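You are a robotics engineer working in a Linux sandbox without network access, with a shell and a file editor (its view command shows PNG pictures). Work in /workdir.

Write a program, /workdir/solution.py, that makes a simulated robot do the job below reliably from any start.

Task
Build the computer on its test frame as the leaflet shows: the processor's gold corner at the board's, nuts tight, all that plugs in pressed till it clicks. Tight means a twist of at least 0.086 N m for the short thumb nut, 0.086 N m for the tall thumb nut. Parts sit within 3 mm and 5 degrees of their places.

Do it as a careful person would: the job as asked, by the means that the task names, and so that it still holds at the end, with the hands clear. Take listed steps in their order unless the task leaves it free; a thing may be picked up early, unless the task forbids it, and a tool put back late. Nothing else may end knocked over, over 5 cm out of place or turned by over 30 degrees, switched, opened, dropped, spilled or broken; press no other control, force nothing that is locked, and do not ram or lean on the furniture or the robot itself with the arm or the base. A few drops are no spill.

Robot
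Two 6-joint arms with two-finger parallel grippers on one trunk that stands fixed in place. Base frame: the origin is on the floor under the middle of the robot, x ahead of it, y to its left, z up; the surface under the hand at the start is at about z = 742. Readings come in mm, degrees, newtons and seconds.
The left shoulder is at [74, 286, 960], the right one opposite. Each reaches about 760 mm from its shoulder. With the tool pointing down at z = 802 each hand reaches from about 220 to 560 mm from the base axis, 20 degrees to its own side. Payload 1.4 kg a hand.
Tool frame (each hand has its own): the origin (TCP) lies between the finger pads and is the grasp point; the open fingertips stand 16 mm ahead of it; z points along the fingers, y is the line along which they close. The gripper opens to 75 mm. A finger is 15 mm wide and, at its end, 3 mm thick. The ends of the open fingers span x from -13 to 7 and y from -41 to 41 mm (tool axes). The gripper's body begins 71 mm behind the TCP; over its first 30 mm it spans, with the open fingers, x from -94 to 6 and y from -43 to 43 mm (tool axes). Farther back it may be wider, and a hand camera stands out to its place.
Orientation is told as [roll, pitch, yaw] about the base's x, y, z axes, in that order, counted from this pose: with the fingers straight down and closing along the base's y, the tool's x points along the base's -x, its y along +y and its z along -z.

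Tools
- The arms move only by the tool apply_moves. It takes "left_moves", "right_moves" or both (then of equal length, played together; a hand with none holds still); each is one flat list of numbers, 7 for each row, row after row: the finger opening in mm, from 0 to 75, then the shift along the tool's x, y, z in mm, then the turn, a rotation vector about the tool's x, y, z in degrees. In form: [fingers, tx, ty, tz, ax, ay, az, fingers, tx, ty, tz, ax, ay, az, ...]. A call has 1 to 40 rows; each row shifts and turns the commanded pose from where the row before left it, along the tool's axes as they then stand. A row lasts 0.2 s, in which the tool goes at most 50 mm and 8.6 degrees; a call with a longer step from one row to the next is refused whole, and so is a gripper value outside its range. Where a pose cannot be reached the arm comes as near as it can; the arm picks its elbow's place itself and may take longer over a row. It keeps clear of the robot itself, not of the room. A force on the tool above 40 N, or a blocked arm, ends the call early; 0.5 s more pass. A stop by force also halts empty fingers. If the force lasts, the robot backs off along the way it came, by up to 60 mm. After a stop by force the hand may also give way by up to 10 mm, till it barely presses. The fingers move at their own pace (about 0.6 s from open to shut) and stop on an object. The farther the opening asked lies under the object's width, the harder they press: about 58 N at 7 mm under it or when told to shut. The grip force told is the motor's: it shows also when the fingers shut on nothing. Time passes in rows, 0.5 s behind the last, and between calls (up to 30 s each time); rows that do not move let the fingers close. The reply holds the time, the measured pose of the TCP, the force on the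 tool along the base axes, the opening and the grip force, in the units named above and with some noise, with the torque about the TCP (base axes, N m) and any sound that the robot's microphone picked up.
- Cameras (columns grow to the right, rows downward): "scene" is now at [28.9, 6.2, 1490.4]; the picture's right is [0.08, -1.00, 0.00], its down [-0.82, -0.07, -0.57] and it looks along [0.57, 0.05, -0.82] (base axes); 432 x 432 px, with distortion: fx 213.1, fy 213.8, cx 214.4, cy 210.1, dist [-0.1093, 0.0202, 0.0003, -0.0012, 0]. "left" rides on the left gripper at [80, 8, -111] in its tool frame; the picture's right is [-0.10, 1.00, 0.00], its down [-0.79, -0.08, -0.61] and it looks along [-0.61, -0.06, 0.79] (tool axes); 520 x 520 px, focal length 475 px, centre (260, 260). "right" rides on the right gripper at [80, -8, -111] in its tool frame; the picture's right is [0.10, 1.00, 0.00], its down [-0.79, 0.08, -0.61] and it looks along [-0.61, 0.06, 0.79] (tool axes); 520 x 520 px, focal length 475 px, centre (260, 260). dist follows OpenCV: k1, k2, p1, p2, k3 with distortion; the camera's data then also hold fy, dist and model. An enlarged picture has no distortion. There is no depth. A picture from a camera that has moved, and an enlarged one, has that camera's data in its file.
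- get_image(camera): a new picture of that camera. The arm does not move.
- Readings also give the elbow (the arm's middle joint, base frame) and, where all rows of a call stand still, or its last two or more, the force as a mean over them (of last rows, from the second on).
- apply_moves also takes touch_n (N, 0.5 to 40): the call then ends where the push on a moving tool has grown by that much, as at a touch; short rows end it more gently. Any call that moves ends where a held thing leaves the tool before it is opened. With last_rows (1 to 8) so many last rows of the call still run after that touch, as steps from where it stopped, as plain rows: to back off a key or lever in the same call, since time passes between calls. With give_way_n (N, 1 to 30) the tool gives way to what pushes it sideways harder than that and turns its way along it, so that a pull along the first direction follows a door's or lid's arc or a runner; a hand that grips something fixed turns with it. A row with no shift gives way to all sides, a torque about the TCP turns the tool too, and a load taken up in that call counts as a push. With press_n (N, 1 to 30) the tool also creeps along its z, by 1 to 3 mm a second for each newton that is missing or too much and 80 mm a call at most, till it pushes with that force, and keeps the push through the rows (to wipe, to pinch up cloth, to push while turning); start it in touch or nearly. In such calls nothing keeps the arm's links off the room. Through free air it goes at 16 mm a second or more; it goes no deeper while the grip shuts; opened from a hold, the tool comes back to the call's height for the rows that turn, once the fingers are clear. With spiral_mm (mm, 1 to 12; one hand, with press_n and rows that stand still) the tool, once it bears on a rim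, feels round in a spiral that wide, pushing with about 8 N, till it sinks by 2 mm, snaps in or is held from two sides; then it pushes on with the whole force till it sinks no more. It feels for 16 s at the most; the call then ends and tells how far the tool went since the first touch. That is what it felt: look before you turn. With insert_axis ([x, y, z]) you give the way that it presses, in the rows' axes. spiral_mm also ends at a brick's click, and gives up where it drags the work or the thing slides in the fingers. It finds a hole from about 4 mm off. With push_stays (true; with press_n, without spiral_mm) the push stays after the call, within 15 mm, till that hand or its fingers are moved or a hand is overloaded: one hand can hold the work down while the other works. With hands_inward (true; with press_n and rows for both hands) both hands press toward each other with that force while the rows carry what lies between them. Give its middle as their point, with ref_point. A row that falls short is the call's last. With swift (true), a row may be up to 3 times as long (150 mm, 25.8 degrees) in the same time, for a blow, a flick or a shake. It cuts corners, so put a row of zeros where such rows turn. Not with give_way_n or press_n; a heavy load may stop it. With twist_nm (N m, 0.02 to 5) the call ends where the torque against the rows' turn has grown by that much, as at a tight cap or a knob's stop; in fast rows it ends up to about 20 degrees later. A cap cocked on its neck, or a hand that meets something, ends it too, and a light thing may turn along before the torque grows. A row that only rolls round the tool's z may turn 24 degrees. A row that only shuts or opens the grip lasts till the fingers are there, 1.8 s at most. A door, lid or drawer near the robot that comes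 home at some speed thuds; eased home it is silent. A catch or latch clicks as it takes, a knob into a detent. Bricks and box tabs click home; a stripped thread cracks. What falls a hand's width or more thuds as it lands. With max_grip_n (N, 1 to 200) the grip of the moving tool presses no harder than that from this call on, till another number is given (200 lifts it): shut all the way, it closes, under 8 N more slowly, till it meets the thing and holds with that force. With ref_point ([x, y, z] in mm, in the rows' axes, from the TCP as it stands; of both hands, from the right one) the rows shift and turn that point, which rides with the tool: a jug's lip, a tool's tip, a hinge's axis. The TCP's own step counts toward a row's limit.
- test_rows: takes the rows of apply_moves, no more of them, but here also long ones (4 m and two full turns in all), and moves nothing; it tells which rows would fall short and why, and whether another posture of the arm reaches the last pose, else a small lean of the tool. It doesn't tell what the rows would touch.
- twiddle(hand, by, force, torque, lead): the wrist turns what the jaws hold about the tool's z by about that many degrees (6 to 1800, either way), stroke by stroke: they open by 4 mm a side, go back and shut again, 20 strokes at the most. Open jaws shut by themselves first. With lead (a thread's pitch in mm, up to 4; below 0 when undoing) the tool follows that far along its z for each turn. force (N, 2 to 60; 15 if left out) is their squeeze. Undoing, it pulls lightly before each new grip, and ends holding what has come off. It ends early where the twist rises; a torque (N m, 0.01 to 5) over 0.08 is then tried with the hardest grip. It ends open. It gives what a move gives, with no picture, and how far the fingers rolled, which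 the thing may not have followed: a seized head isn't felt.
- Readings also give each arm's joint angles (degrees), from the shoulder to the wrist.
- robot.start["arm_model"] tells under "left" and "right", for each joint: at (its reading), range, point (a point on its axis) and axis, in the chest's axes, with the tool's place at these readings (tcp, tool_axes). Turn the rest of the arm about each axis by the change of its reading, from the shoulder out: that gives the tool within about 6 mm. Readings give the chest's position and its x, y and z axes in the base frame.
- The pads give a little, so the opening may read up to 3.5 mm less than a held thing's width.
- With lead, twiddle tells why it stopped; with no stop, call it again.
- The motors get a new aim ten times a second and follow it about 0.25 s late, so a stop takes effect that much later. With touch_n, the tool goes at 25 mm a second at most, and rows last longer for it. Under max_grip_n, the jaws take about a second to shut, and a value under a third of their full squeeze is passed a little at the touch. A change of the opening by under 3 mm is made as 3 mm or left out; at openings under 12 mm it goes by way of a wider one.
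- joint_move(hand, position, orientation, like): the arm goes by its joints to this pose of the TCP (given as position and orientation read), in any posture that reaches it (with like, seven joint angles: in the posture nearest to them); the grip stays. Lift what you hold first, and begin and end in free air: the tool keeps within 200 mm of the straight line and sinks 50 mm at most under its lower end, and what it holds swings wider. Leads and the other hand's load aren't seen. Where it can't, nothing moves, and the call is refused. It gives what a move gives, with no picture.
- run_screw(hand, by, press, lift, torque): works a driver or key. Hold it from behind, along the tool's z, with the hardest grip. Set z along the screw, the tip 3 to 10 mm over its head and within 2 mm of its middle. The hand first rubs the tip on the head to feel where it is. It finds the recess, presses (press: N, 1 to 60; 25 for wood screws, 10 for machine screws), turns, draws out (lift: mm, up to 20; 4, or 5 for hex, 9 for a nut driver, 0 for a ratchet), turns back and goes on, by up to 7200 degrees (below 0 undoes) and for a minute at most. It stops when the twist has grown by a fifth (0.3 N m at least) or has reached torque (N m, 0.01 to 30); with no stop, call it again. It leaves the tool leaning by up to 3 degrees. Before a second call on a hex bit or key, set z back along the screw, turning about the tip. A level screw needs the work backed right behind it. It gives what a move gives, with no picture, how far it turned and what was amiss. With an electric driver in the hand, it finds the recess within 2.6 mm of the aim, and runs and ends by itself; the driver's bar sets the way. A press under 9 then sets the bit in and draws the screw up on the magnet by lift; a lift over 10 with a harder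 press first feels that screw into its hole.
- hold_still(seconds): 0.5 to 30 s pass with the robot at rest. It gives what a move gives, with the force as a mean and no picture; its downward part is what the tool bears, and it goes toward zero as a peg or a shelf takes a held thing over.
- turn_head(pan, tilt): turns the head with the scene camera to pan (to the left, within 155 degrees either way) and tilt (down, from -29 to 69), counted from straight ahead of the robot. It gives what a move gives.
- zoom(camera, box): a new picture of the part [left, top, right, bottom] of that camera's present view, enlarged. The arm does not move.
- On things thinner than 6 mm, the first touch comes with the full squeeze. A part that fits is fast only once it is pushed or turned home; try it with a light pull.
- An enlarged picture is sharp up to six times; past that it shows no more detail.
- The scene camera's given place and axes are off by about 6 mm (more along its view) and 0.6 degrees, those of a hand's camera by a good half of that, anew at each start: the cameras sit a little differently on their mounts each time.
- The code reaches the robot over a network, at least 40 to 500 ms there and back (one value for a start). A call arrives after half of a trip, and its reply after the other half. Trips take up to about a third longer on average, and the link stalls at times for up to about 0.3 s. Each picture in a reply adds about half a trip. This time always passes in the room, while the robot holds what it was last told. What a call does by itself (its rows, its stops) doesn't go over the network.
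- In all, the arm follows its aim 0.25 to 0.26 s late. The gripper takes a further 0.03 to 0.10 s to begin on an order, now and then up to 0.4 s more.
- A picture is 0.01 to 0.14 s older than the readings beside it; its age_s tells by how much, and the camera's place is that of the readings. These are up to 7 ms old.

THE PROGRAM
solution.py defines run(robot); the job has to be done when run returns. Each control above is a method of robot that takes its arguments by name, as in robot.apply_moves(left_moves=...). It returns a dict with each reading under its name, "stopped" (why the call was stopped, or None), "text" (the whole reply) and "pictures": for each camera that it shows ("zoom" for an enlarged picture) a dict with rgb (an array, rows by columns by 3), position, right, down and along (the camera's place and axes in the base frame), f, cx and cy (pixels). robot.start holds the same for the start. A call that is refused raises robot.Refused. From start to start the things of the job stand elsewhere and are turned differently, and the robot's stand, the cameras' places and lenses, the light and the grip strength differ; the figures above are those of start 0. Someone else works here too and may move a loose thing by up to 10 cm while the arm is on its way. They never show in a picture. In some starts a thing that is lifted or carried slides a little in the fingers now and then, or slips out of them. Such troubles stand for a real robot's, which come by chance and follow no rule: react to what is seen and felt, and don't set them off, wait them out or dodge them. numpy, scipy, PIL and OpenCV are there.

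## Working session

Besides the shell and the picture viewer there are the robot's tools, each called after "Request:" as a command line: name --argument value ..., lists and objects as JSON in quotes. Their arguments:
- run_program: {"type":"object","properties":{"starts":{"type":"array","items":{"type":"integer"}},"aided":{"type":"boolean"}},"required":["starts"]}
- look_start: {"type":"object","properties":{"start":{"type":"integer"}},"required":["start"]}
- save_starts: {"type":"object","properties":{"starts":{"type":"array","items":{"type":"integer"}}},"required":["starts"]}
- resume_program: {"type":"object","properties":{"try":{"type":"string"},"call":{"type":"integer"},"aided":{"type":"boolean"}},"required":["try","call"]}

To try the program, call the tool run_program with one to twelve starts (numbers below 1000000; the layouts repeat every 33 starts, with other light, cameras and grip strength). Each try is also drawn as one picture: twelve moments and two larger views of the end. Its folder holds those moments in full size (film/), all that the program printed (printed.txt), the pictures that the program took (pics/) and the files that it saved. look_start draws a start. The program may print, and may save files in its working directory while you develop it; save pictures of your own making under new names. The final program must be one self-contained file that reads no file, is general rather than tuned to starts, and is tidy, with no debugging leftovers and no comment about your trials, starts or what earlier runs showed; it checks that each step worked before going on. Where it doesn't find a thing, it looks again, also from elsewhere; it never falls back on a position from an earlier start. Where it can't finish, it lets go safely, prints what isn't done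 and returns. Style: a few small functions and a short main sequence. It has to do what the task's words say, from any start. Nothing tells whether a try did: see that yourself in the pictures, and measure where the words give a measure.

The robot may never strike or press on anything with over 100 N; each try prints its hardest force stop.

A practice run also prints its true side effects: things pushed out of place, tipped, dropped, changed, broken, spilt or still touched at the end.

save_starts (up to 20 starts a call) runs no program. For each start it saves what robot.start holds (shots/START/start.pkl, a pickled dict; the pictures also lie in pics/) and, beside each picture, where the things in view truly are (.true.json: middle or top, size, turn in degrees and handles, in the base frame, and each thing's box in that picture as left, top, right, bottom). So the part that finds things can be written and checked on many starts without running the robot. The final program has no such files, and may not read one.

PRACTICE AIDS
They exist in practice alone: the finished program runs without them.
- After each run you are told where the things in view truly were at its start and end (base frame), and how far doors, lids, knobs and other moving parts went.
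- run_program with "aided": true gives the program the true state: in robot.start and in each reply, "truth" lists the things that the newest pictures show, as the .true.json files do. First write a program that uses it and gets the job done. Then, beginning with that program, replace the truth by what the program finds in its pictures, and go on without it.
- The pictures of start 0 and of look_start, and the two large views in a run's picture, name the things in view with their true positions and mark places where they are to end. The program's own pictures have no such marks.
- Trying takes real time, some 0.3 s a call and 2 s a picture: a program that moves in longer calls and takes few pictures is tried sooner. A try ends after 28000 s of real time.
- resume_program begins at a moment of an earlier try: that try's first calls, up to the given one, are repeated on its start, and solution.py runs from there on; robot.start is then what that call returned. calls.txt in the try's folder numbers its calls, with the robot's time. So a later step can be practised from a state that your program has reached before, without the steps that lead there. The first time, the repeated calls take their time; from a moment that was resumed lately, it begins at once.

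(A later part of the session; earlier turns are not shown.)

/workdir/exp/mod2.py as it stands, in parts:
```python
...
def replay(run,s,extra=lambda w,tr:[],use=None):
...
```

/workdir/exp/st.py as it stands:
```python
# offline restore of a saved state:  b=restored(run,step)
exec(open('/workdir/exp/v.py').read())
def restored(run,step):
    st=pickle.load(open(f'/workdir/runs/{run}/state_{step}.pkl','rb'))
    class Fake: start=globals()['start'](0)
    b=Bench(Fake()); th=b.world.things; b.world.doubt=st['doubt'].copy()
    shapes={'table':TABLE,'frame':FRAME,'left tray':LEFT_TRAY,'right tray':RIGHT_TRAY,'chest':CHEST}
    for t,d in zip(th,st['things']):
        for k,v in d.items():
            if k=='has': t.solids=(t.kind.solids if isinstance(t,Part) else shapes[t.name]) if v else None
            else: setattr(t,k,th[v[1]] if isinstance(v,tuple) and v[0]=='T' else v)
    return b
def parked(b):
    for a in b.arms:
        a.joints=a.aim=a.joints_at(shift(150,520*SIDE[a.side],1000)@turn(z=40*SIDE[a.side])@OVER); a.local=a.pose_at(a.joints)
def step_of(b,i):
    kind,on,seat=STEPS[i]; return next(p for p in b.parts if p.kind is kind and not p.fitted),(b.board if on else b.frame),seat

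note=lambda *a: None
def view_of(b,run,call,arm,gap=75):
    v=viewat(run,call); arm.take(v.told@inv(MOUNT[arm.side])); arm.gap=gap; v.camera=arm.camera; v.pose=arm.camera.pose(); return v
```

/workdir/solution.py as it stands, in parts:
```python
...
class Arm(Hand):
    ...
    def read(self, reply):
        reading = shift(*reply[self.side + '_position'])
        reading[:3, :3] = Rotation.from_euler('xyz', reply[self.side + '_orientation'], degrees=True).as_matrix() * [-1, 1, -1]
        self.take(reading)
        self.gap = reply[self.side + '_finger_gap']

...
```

View /tmp/m.png

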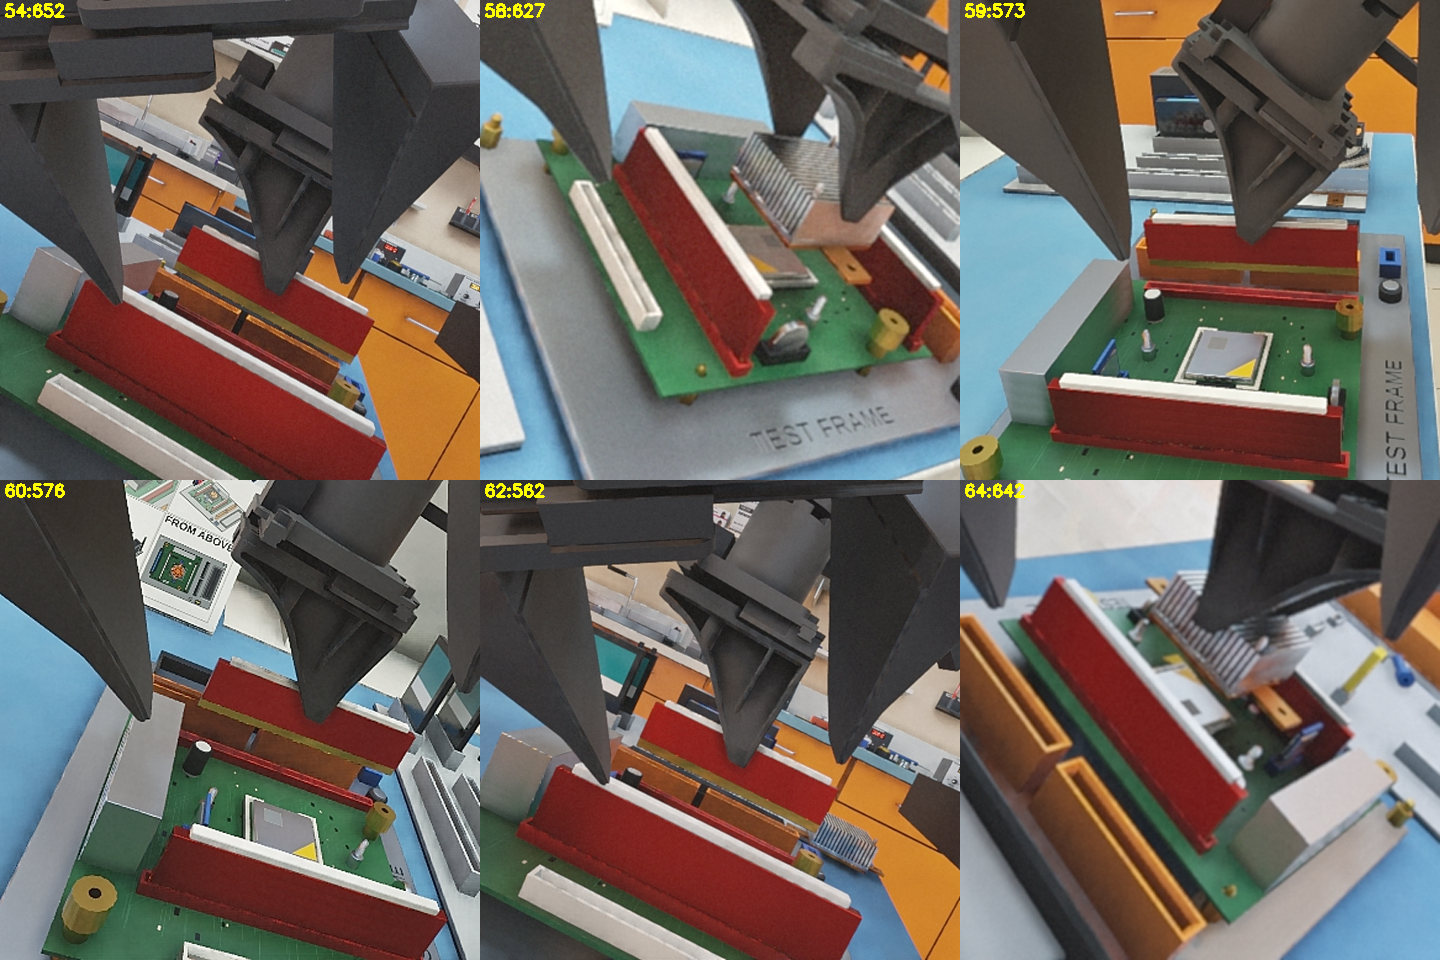

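View /tmp/n.png

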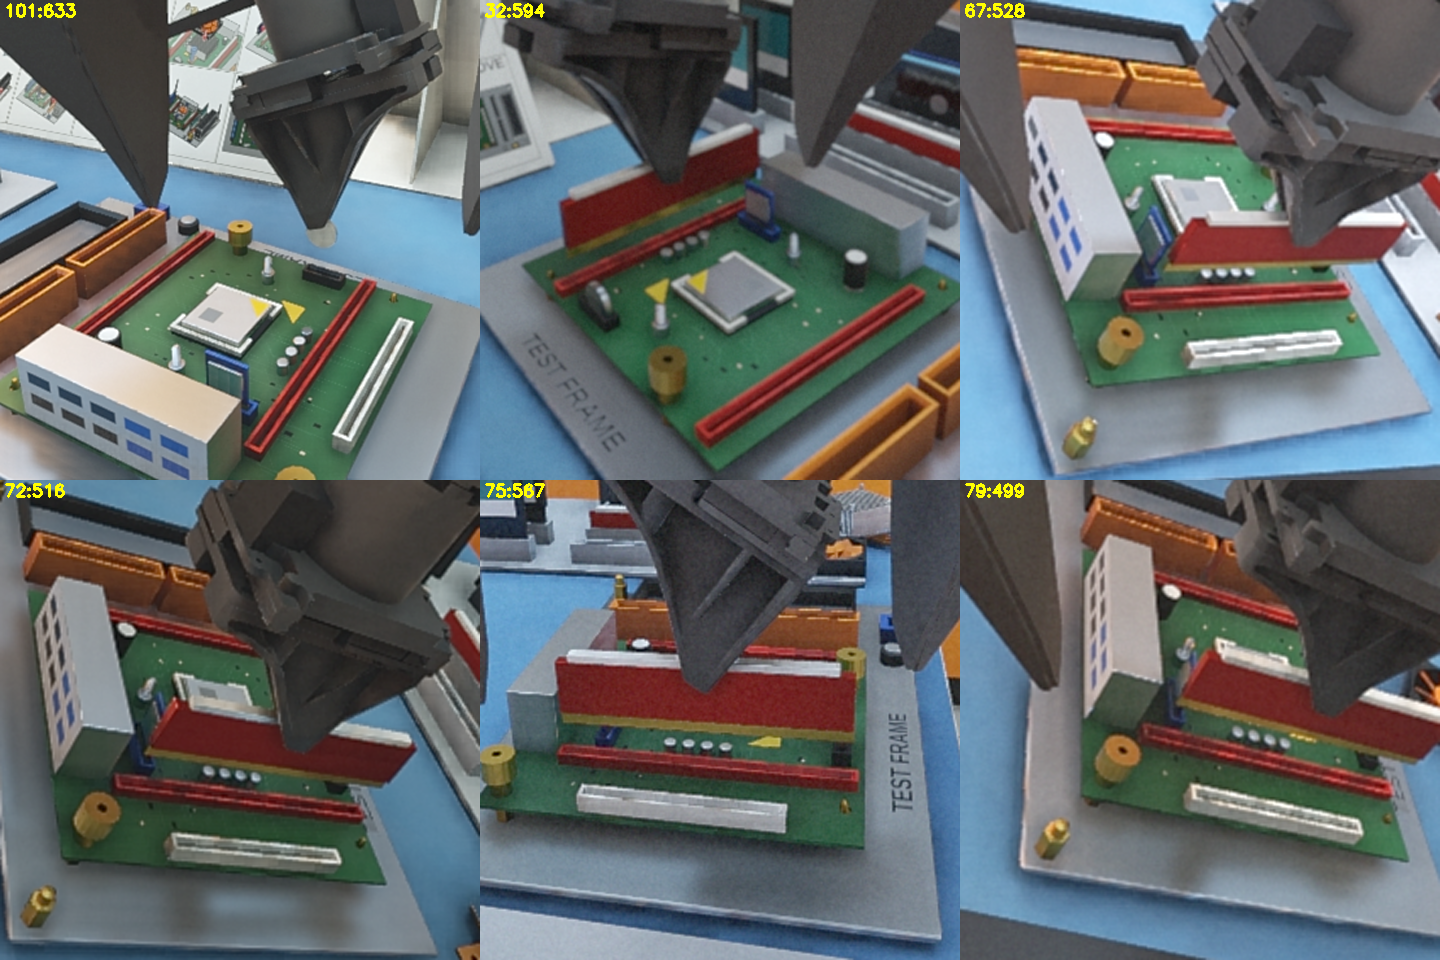

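```bash
cd /workdir && cmp solution.py exp/final_v14.py && echo same && wc -l solution.py && grep -nE "open\(|truth|pickle|imwrite|np\.save|np\.load" solution.py | head; cat /tmp/w40.py; ls
```

```text
same
2429 solution.py
exec(open('/workdir/exp/replay.py').read()); exec(open('/workdir/exp/ends40.py').read())
ims=[]
for a in sys.argv[2:]:
    s,c=map(int,a.split(':')); run=f'040_start{s}'; f=END[s][0]; F=shift(f[0],f[1],749.6)@turn(z=f[2])@shift(-1.4); B=F@BOARD_SEAT
    v=viewat(run,c); u,d=v.project(apply(B,[[0,0,7]])); w=int(min(520,2*v.f*125/d[0]))
    im=draw(v,[],size=480,crop=(u[0],w)); cv2.putText(im,a,(4,16),0,.55,(0,255,255),2); ims.append(im)
sheet(ims,3,sys.argv[1])
exp
mont.py
pics
runs
shots
solution.py
src
start0
```

```bash
cd /workdir && python /tmp/w40.py /tmp/m.png 54:553 54:564 62:469 62:500 75:509 75:537 79:441 79:470 67:483 2>&1 | tail
```

```text
(no output)
```

View /tmp/m.png

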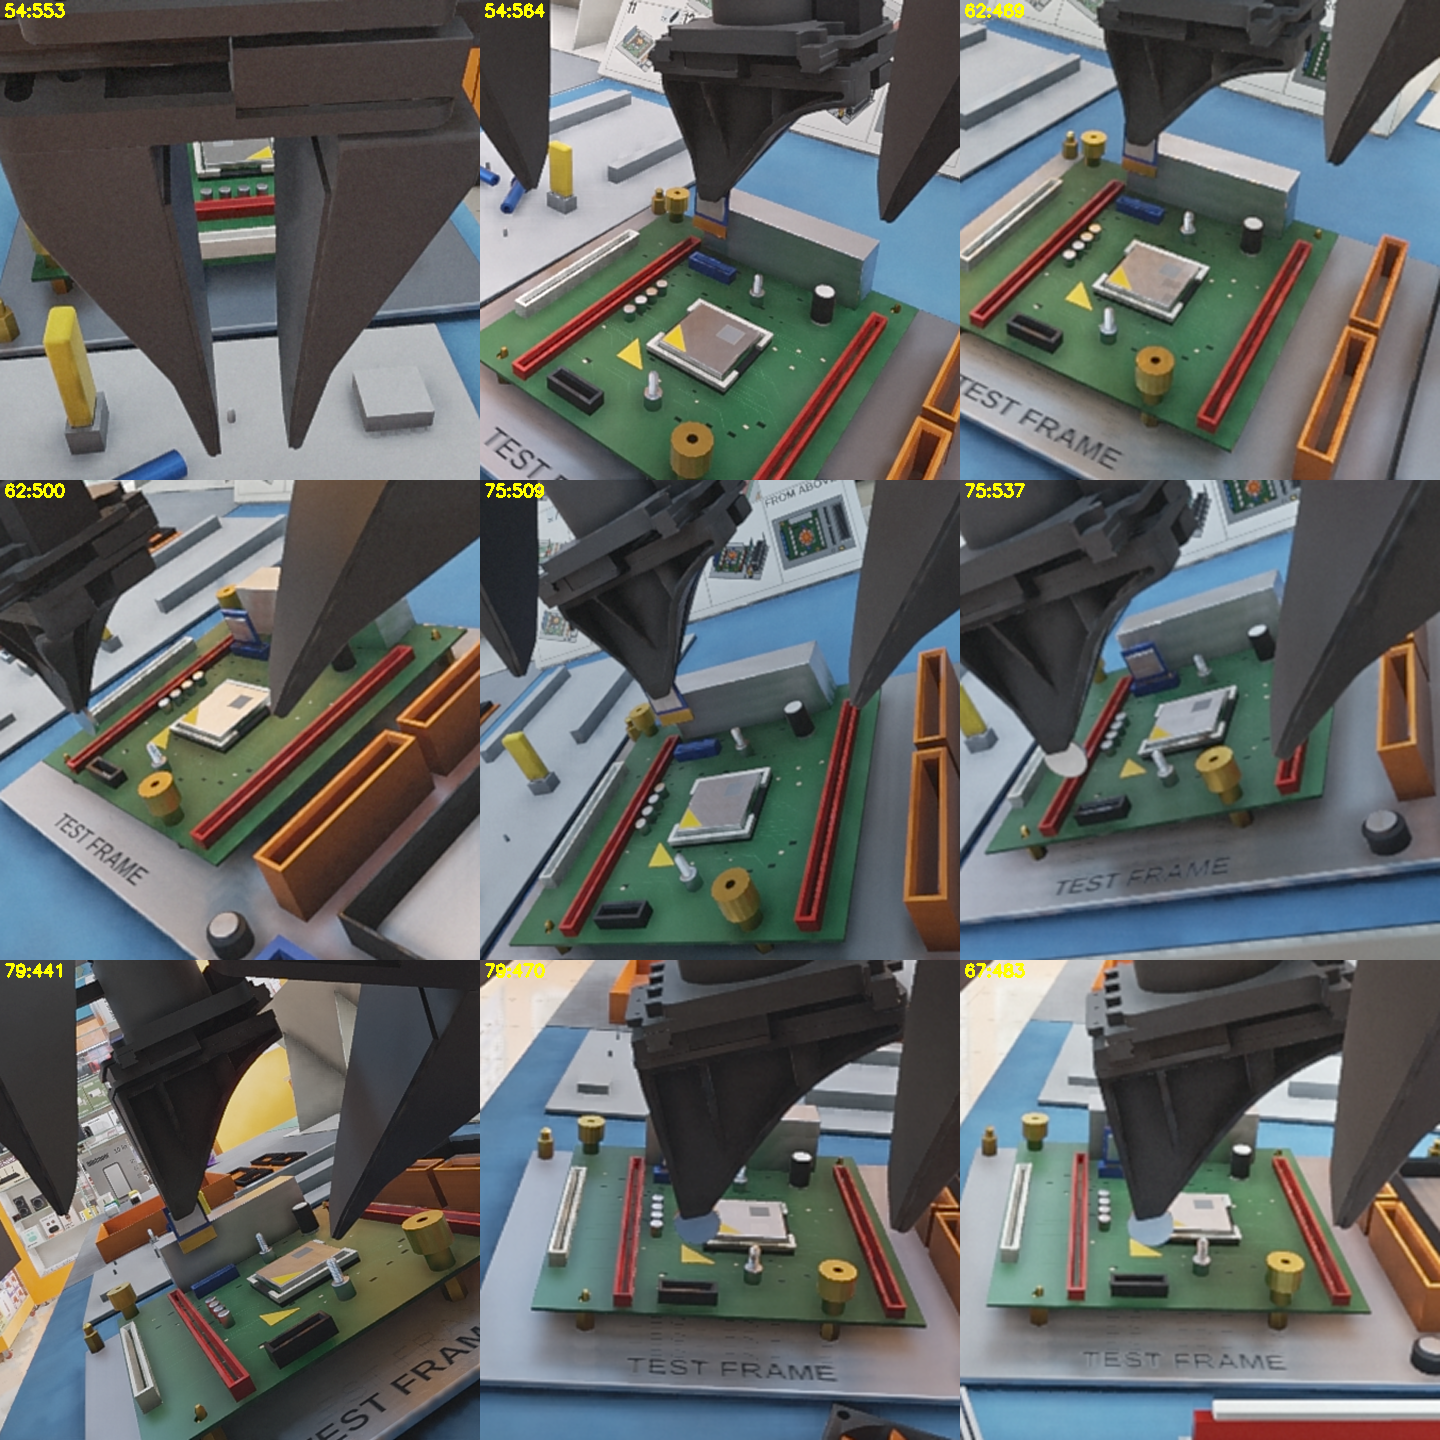

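```bash
cd /workdir && ls runs | grep ^040; ls runs/040_start54; ls runs/040_start54/film; ls runs/040_start54/pics | tail -8; tail -12 runs/040_start54/printed.txt; grep -n -i "stick" solution.py | head -20; cat exp/replay.py | head -60
```

```text
040_start101
040_start32
040_start54
040_start58
040_start59
040_start60
040_start62
040_start64
040_start67
040_start72
040_start75
040_start79
calls.txt
film
film.png
pics
printed.txt
solution.py
00_0s.png
01_81s.png
02_134s.png
03_234s.png
04_333s.png
05_524s.png
06_727s.png
07_1058s.png
08_1238s.png
09_1528s.png
10_1793s.png
11_2131s.png
994_zoom.json
994_zoom.png
996_zoom.json
996_zoom.png
997_zoom.json
997_zoom.png
999_zoom.json
999_zoom.png
Trying again: the finned cooler is not as it was.
Trying again: the processor did not go into its seat.
270:STICK = Kind('boot stick', box(0, 0, 4.5, 12, 0, 13, STEEL) + box(0, 0, 8, 17.3, 13, 50, YELLOW),
277:LEFT_HOMES = [(BOARD, shift(z=15.7)), (PROCESSOR, shift(55, -230, 8) @ turn(z=90)), (STICK, shift(55, -122) @ turn(z=90)),
290:         (DRIVE, False, shift(78.1, 47.1)), (DRIVE, False, shift(78.1, -37.1)), (STICK, False, shift(102.1, -97.3) @ turn(z=90)),
# semi-replay of a run without a trace:  b=rebuilt(run,(x,y,yaw) of the frame's middle,step,call)
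exec(open('/workdir/exp/st.py').read())
def listing(run):
    L=[l.split() for l in open(f'/workdir/runs/{run}/calls.txt')]; C=[int(l[0]) for l in L if l[-1] in('zoom','get_image')]
    F=sorted(glob.glob(f'/workdir/runs/{run}/pics/*.png'),key=lambda f:int(os.path.basename(f).split('_')[0]))[-len(C):]
    return dict(zip(C,F))
def pic(f):
    j=json.load(open(f[:-4]+'.json')); j=j.get('camera',j) if isinstance(j.get('camera'),dict) else j
    return {**j,'rgb':np.ascontiguousarray(cv2.imread(f)[...,::-1])}
def rebuilt(run,end,step,call,n=14):
    class Fake: start=globals()['start'](0)
    b=Bench(Fake()); P=listing(run); b.head.settle(None,View(pic(P[2])).told,(5,5,8,.6,.6,.6))
    wide=[(c,b.arms['right' in f]) for c,f in P.items() if 'left' in f or 'right' in f]
    b.overview=lambda: mosaic([pic(P[c]) for c in P if 2<c<wide[0][0]],b.head)
    keep=globals()['spot'],Arm.park; globals()['spot']=lambda *a,**k:0; Arm.park=lambda s:0; survey(b); globals()['spot'],Arm.park=keep
    def look(c,a,gap):
        b.picture=lambda arm: view_of(b,run,c,arm,gap)
        try: b.look(a)
        except Trouble as t: print(c,t)
    for c,a in wide[:6]: look(c,a,75)
    b.frame.settle(None,shift(end[0],end[1],749.6)@turn(z=end[2])@shift(-1.4),(7,7,.5,.05,.05,1))
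    for a in b.arms: a.checks=9
    for i in range(step):
        p,parent,seat=step_of(b,i); p.put(parent,seat,(.5,.5,.2,.05,.05,.25)); p.fitted=True
    for c,a in [w for w in wide if w[0]<=call][-n:]: look(c,a,20)
    return b
def overlay(v,things,size=400):
    v.pose=v.camera.pose(); return draw(v,[x for t in things for x in t.bodies()],[],size=size,spacing=6)
```

```bash
cd /workdir && sed -n 268,315p solution.py; python -c "
import cv2
print(cv2.imread('runs/040_start54/film/11_2131s.png').shape, cv2.imread('runs/040_start54/film.png').shape)"; tail -25 runs/040_start54/calls.txt
```

```text
AERIAL = Kind('aerial', rod(0, 0, 12, 0, 21, BLACK) + rod(0, 0, 12, 21, 106.5, BLACK, 7.7) + rod(0, 0, 7.7, 106.5, 108, BLACK, 4.5),
              24, [((0, 0, z), Y, 13 - z / 20) for z in (95, 70, 35)], [turn(y=91)], 6.3)
STICK = Kind('boot stick', box(0, 0, 4.5, 12, 0, 13, STEEL) + box(0, 0, 8, 17.3, 13, 50, YELLOW),
             2, [((0, 0, z), axis, width) for z in (41, 22) for axis, width in ((X, 8), (Y, 17.3))], [FLAT], 12, twins=upended(50))
POSTS = [(*apply(BOARD_SEAT, (x, y, 0))[:2], 6) for x, y in HOLES] + [(x, 100.1, 6) for x in (-144, 144)]
TEST_FRAME = Kind('test frame', FRAME, 1, [(post, axis, 8.5 + 2 * (post[1] > 100)) for post in POSTS for axis in (X, Y)]
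                  + [((78.1, y, 16), X, 14.1) for y in (-50, 60)], [UP], 0, False)

# Where the parts stand on the trays.
LEFT_HOMES = [(BOARD, shift(z=15.7)), (PROCESSOR, shift(55, -230, 8) @ turn(z=90)), (STICK, shift(55, -122) @ turn(z=90)),
              (CARD, shift(-10, -178) @ turn(z=90)), (CELL, shift(-70, -178) @ turn(z=90))]
RIGHT_HOMES = [(MEMORY, shift()), (MEMORY, shift(42)), (GRAPHICS, shift(96.6)), (DRIVE, shift(0, 145)), (DRIVE, shift(45, 145)),
               (AERIAL, shift(105, 160)), (AERIAL, shift(160, 160))]
STRAYS = [SUPPLY, FAN, COOLER, TALL_NUT, TALL_NUT, SHORT_NUT, SHORT_NUT, BEEPER]

# The leaflet's steps: each part, whether it goes on the board or on the frame, and its seat there.
STEPS = [(BOARD, False, BOARD_SEAT), *[(SHORT_NUT, False, BOARD_SEAT @ shift(*HOLES[k])) for k in (0, 3)],
         (PROCESSOR, True, SOCKET @ shift(z=3.4)), (BEEPER, True, shift(46.1, 42.3, 1.8)),
         (CARD, True, shift(-22, 40.3, .4) @ turn(z=90)), (CELL, True, shift(-18, -73.9) @ turn(z=90)),
         (MEMORY, True, shift(-46.1, -11.8, .4)), (MEMORY, True, shift(72.2, -11.8, .4)), (COOLER, True, SOCKET @ shift(z=8)),
         (TALL_NUT, True, SOCKET @ shift(0, 45, 10.2)), (TALL_NUT, True, SOCKET @ shift(0, -45, 10.2)),
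         (FAN, True, SOCKET @ shift(z=35.5)), (GRAPHICS, True, shift(-78.2, -7.8, .4)), (SUPPLY, False, SUPPLY_SEAT),
         (DRIVE, False, shift(78.1, 47.1)), (DRIVE, False, shift(78.1, -37.1)), (STICK, False, shift(102.1, -97.3) @ turn(z=90)),
         (AERIAL, False, shift(-144, 100.1, 12.1)), (AERIAL, False, shift(144, 100.1, 12.1))]


# ---------------------------------------------------------------- seeing: shapes fitted to the edges in pictures

class View:
    """A picture with its camera, that camera's pose and the pose that the robot tells for it."""

    def __init__(self, picture, camera):
        u, _, v = np.linalg.svd(np.stack([picture[k] for k in ('right', 'down', 'along')], 1))
        self.told = shift(*picture['position'])
        self.told[:3, :3] = u @ v
        self.camera, self.pose, self.placed = camera, camera.pose(), False
        self.f, self.centre = picture['f'], np.array([picture['cx'], picture['cy']]) + PIXEL
        self.rgb = cv2.GaussianBlur(np.float32(picture['rgb']), (0, 0), .7)
        self.size = np.array(self.rgb.shape[1::-1])

    def project(self, points):
        p = (points - self.pose[:3, 3]) @ self.pose[:3, :3]
        return self.centre + self.f * p[..., :2] / np.maximum(p[..., 2:], 1.), p[..., 2]

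    def rays(self, pixels):
        flat = (np.asarray(pixels) - self.centre) / self.f
        return np.concatenate([flat, np.ones_like(flat[..., :1])], -1) @ self.pose[:3, :3].T

(400, 640, 3) (1000, 1280, 3)
1155 2084.4 s apply_moves
1156 2084.5 s get_image
1157 2094.1 s apply_moves
1158 2095.5 s apply_moves
1159 2095.6 s get_image
1160 2096.0 s zoom
1161 2096.1 s zoom
1162 2098.0 s apply_moves
1163 2098.1 s zoom
1164 2098.2 s zoom
1165 2100.7 s apply_moves
1166 2100.7 s zoom
1167 2100.9 s zoom
1168 2103.1 s apply_moves
1169 2104.5 s apply_moves
1170 2105.9 s apply_moves
1171 2107.3 s apply_moves
1172 2108.3 s apply_moves
1173 2109.7 s apply_moves
1174 2118.6 s apply_moves
1175 2120.0 s apply_moves
1176 2123.2 s apply_moves
1177 2123.3 s get_image
1178 2123.8 s zoom
1179 2130.5 s apply_moves
```

View /workdir/runs/040_start54/film.png

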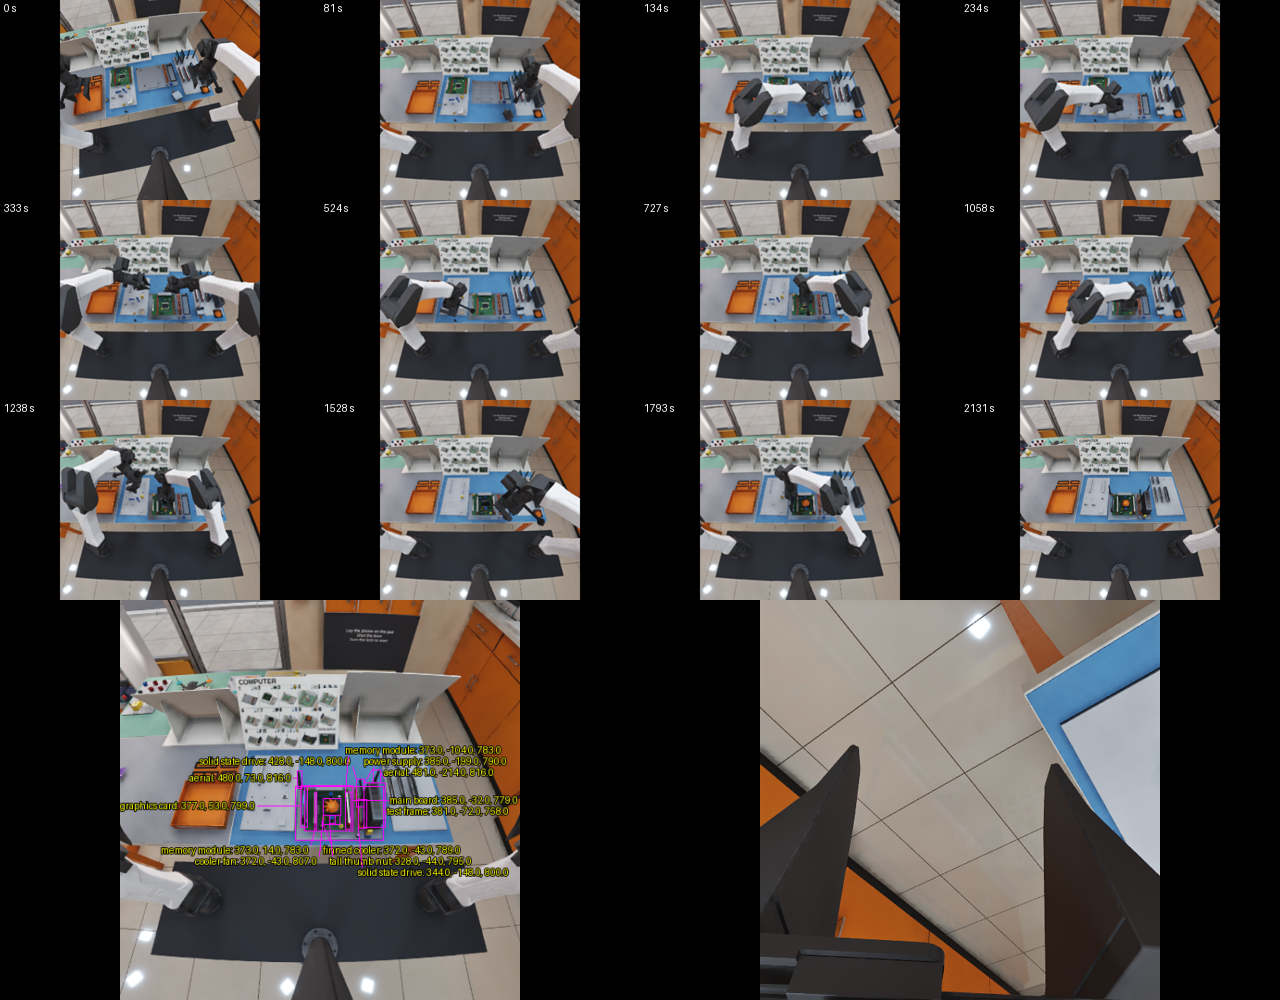

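```bash
cd /workdir && cat > /tmp/e40.py <<'E'
exec(open('/workdir/exp/replay.py').read()); exec(open('/workdir/exp/ends40.py').read())
ims=[]
for s in (54,58,59,60,62,64,101,32,67,72,75,79):
    f=sorted(glob.glob(f'/workdir/runs/040_start{s}/film/*.png'))[-1]
    im=cv2.imread(f)[130:290,220:420]
    im=cv2.resize(im,(480,384),interpolation=cv2.INTER_CUBIC); cv2.putText(im,str(s),(4,20),0,.7,(0,0,255),2); ims.append(im)
cv2.imwrite('/tmp/n.png',np.vstack([np.hstack(ims[i:i+3]) for i in range(0,12,3)]))
E
python /tmp/e40.py; for s in 54 58 59 60 62 64 101 32 67 72 75 79; do echo "== $s"; cat runs/040_start$s/printed.txt; cmp runs/040_start$s/solution.py solution.py; done
```

```text
== 54
Trying again: the finned cooler is not as it was.
Trying again: the processor did not go into its seat.
== 58
== 59
Trying again: the finned cooler is not as it was.
== 60
== 62
Trying again: the graphics card has slipped out of the hand.
== 64
== 101
Trying again: the fingers missed the short thumb nut.
Trying again: left hand out of reach, approached as far as the arm can: row 4 (row 4: the arm would meet the robot's body; short by 5.0 mm and 1.0 degrees).
Trying again: the boot stick does not come to hand.
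Trying again: the boot stick does not come to hand.
== 32
Trying again: the fingers missed the beeper.
== 67
== 72
== 75
Trying again: the fingers missed the memory module.
== 79
```

View /tmp/n.png

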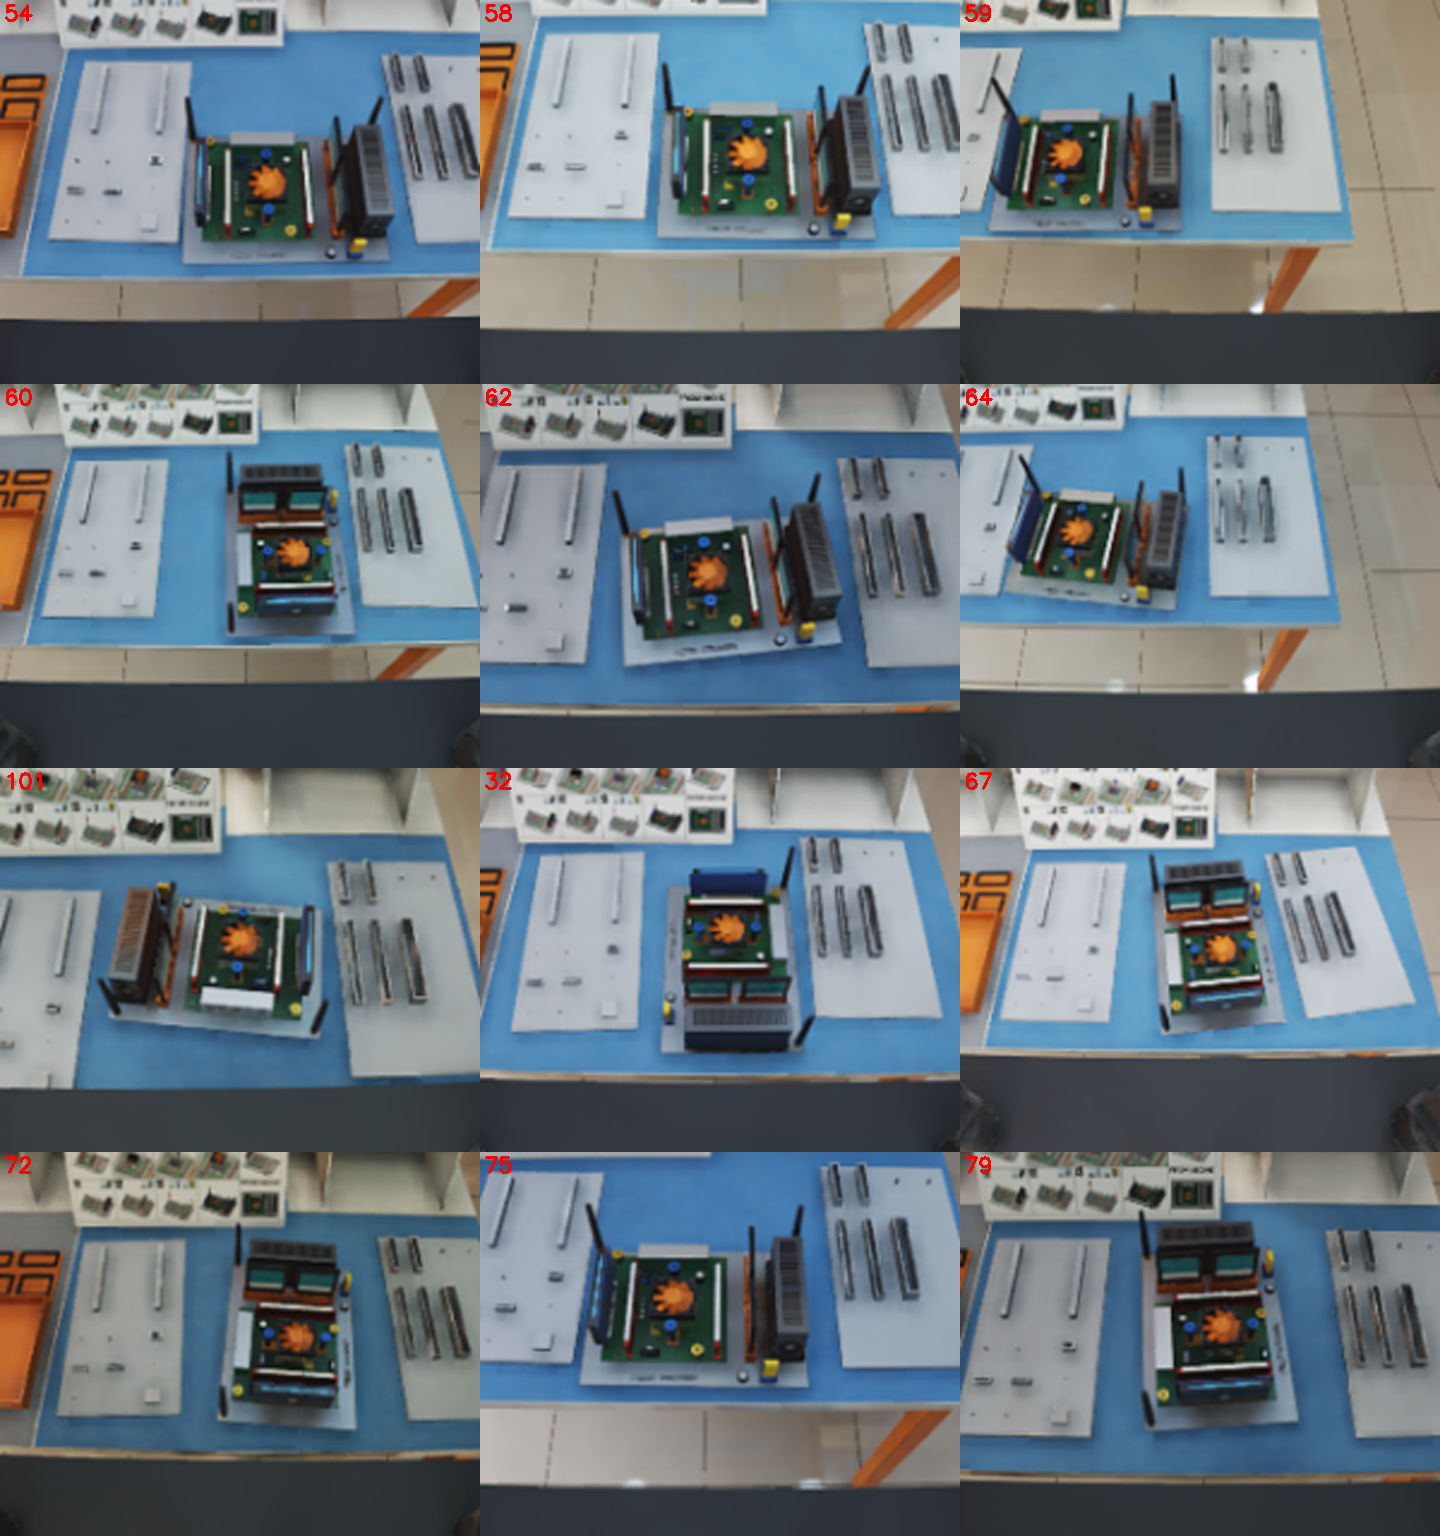

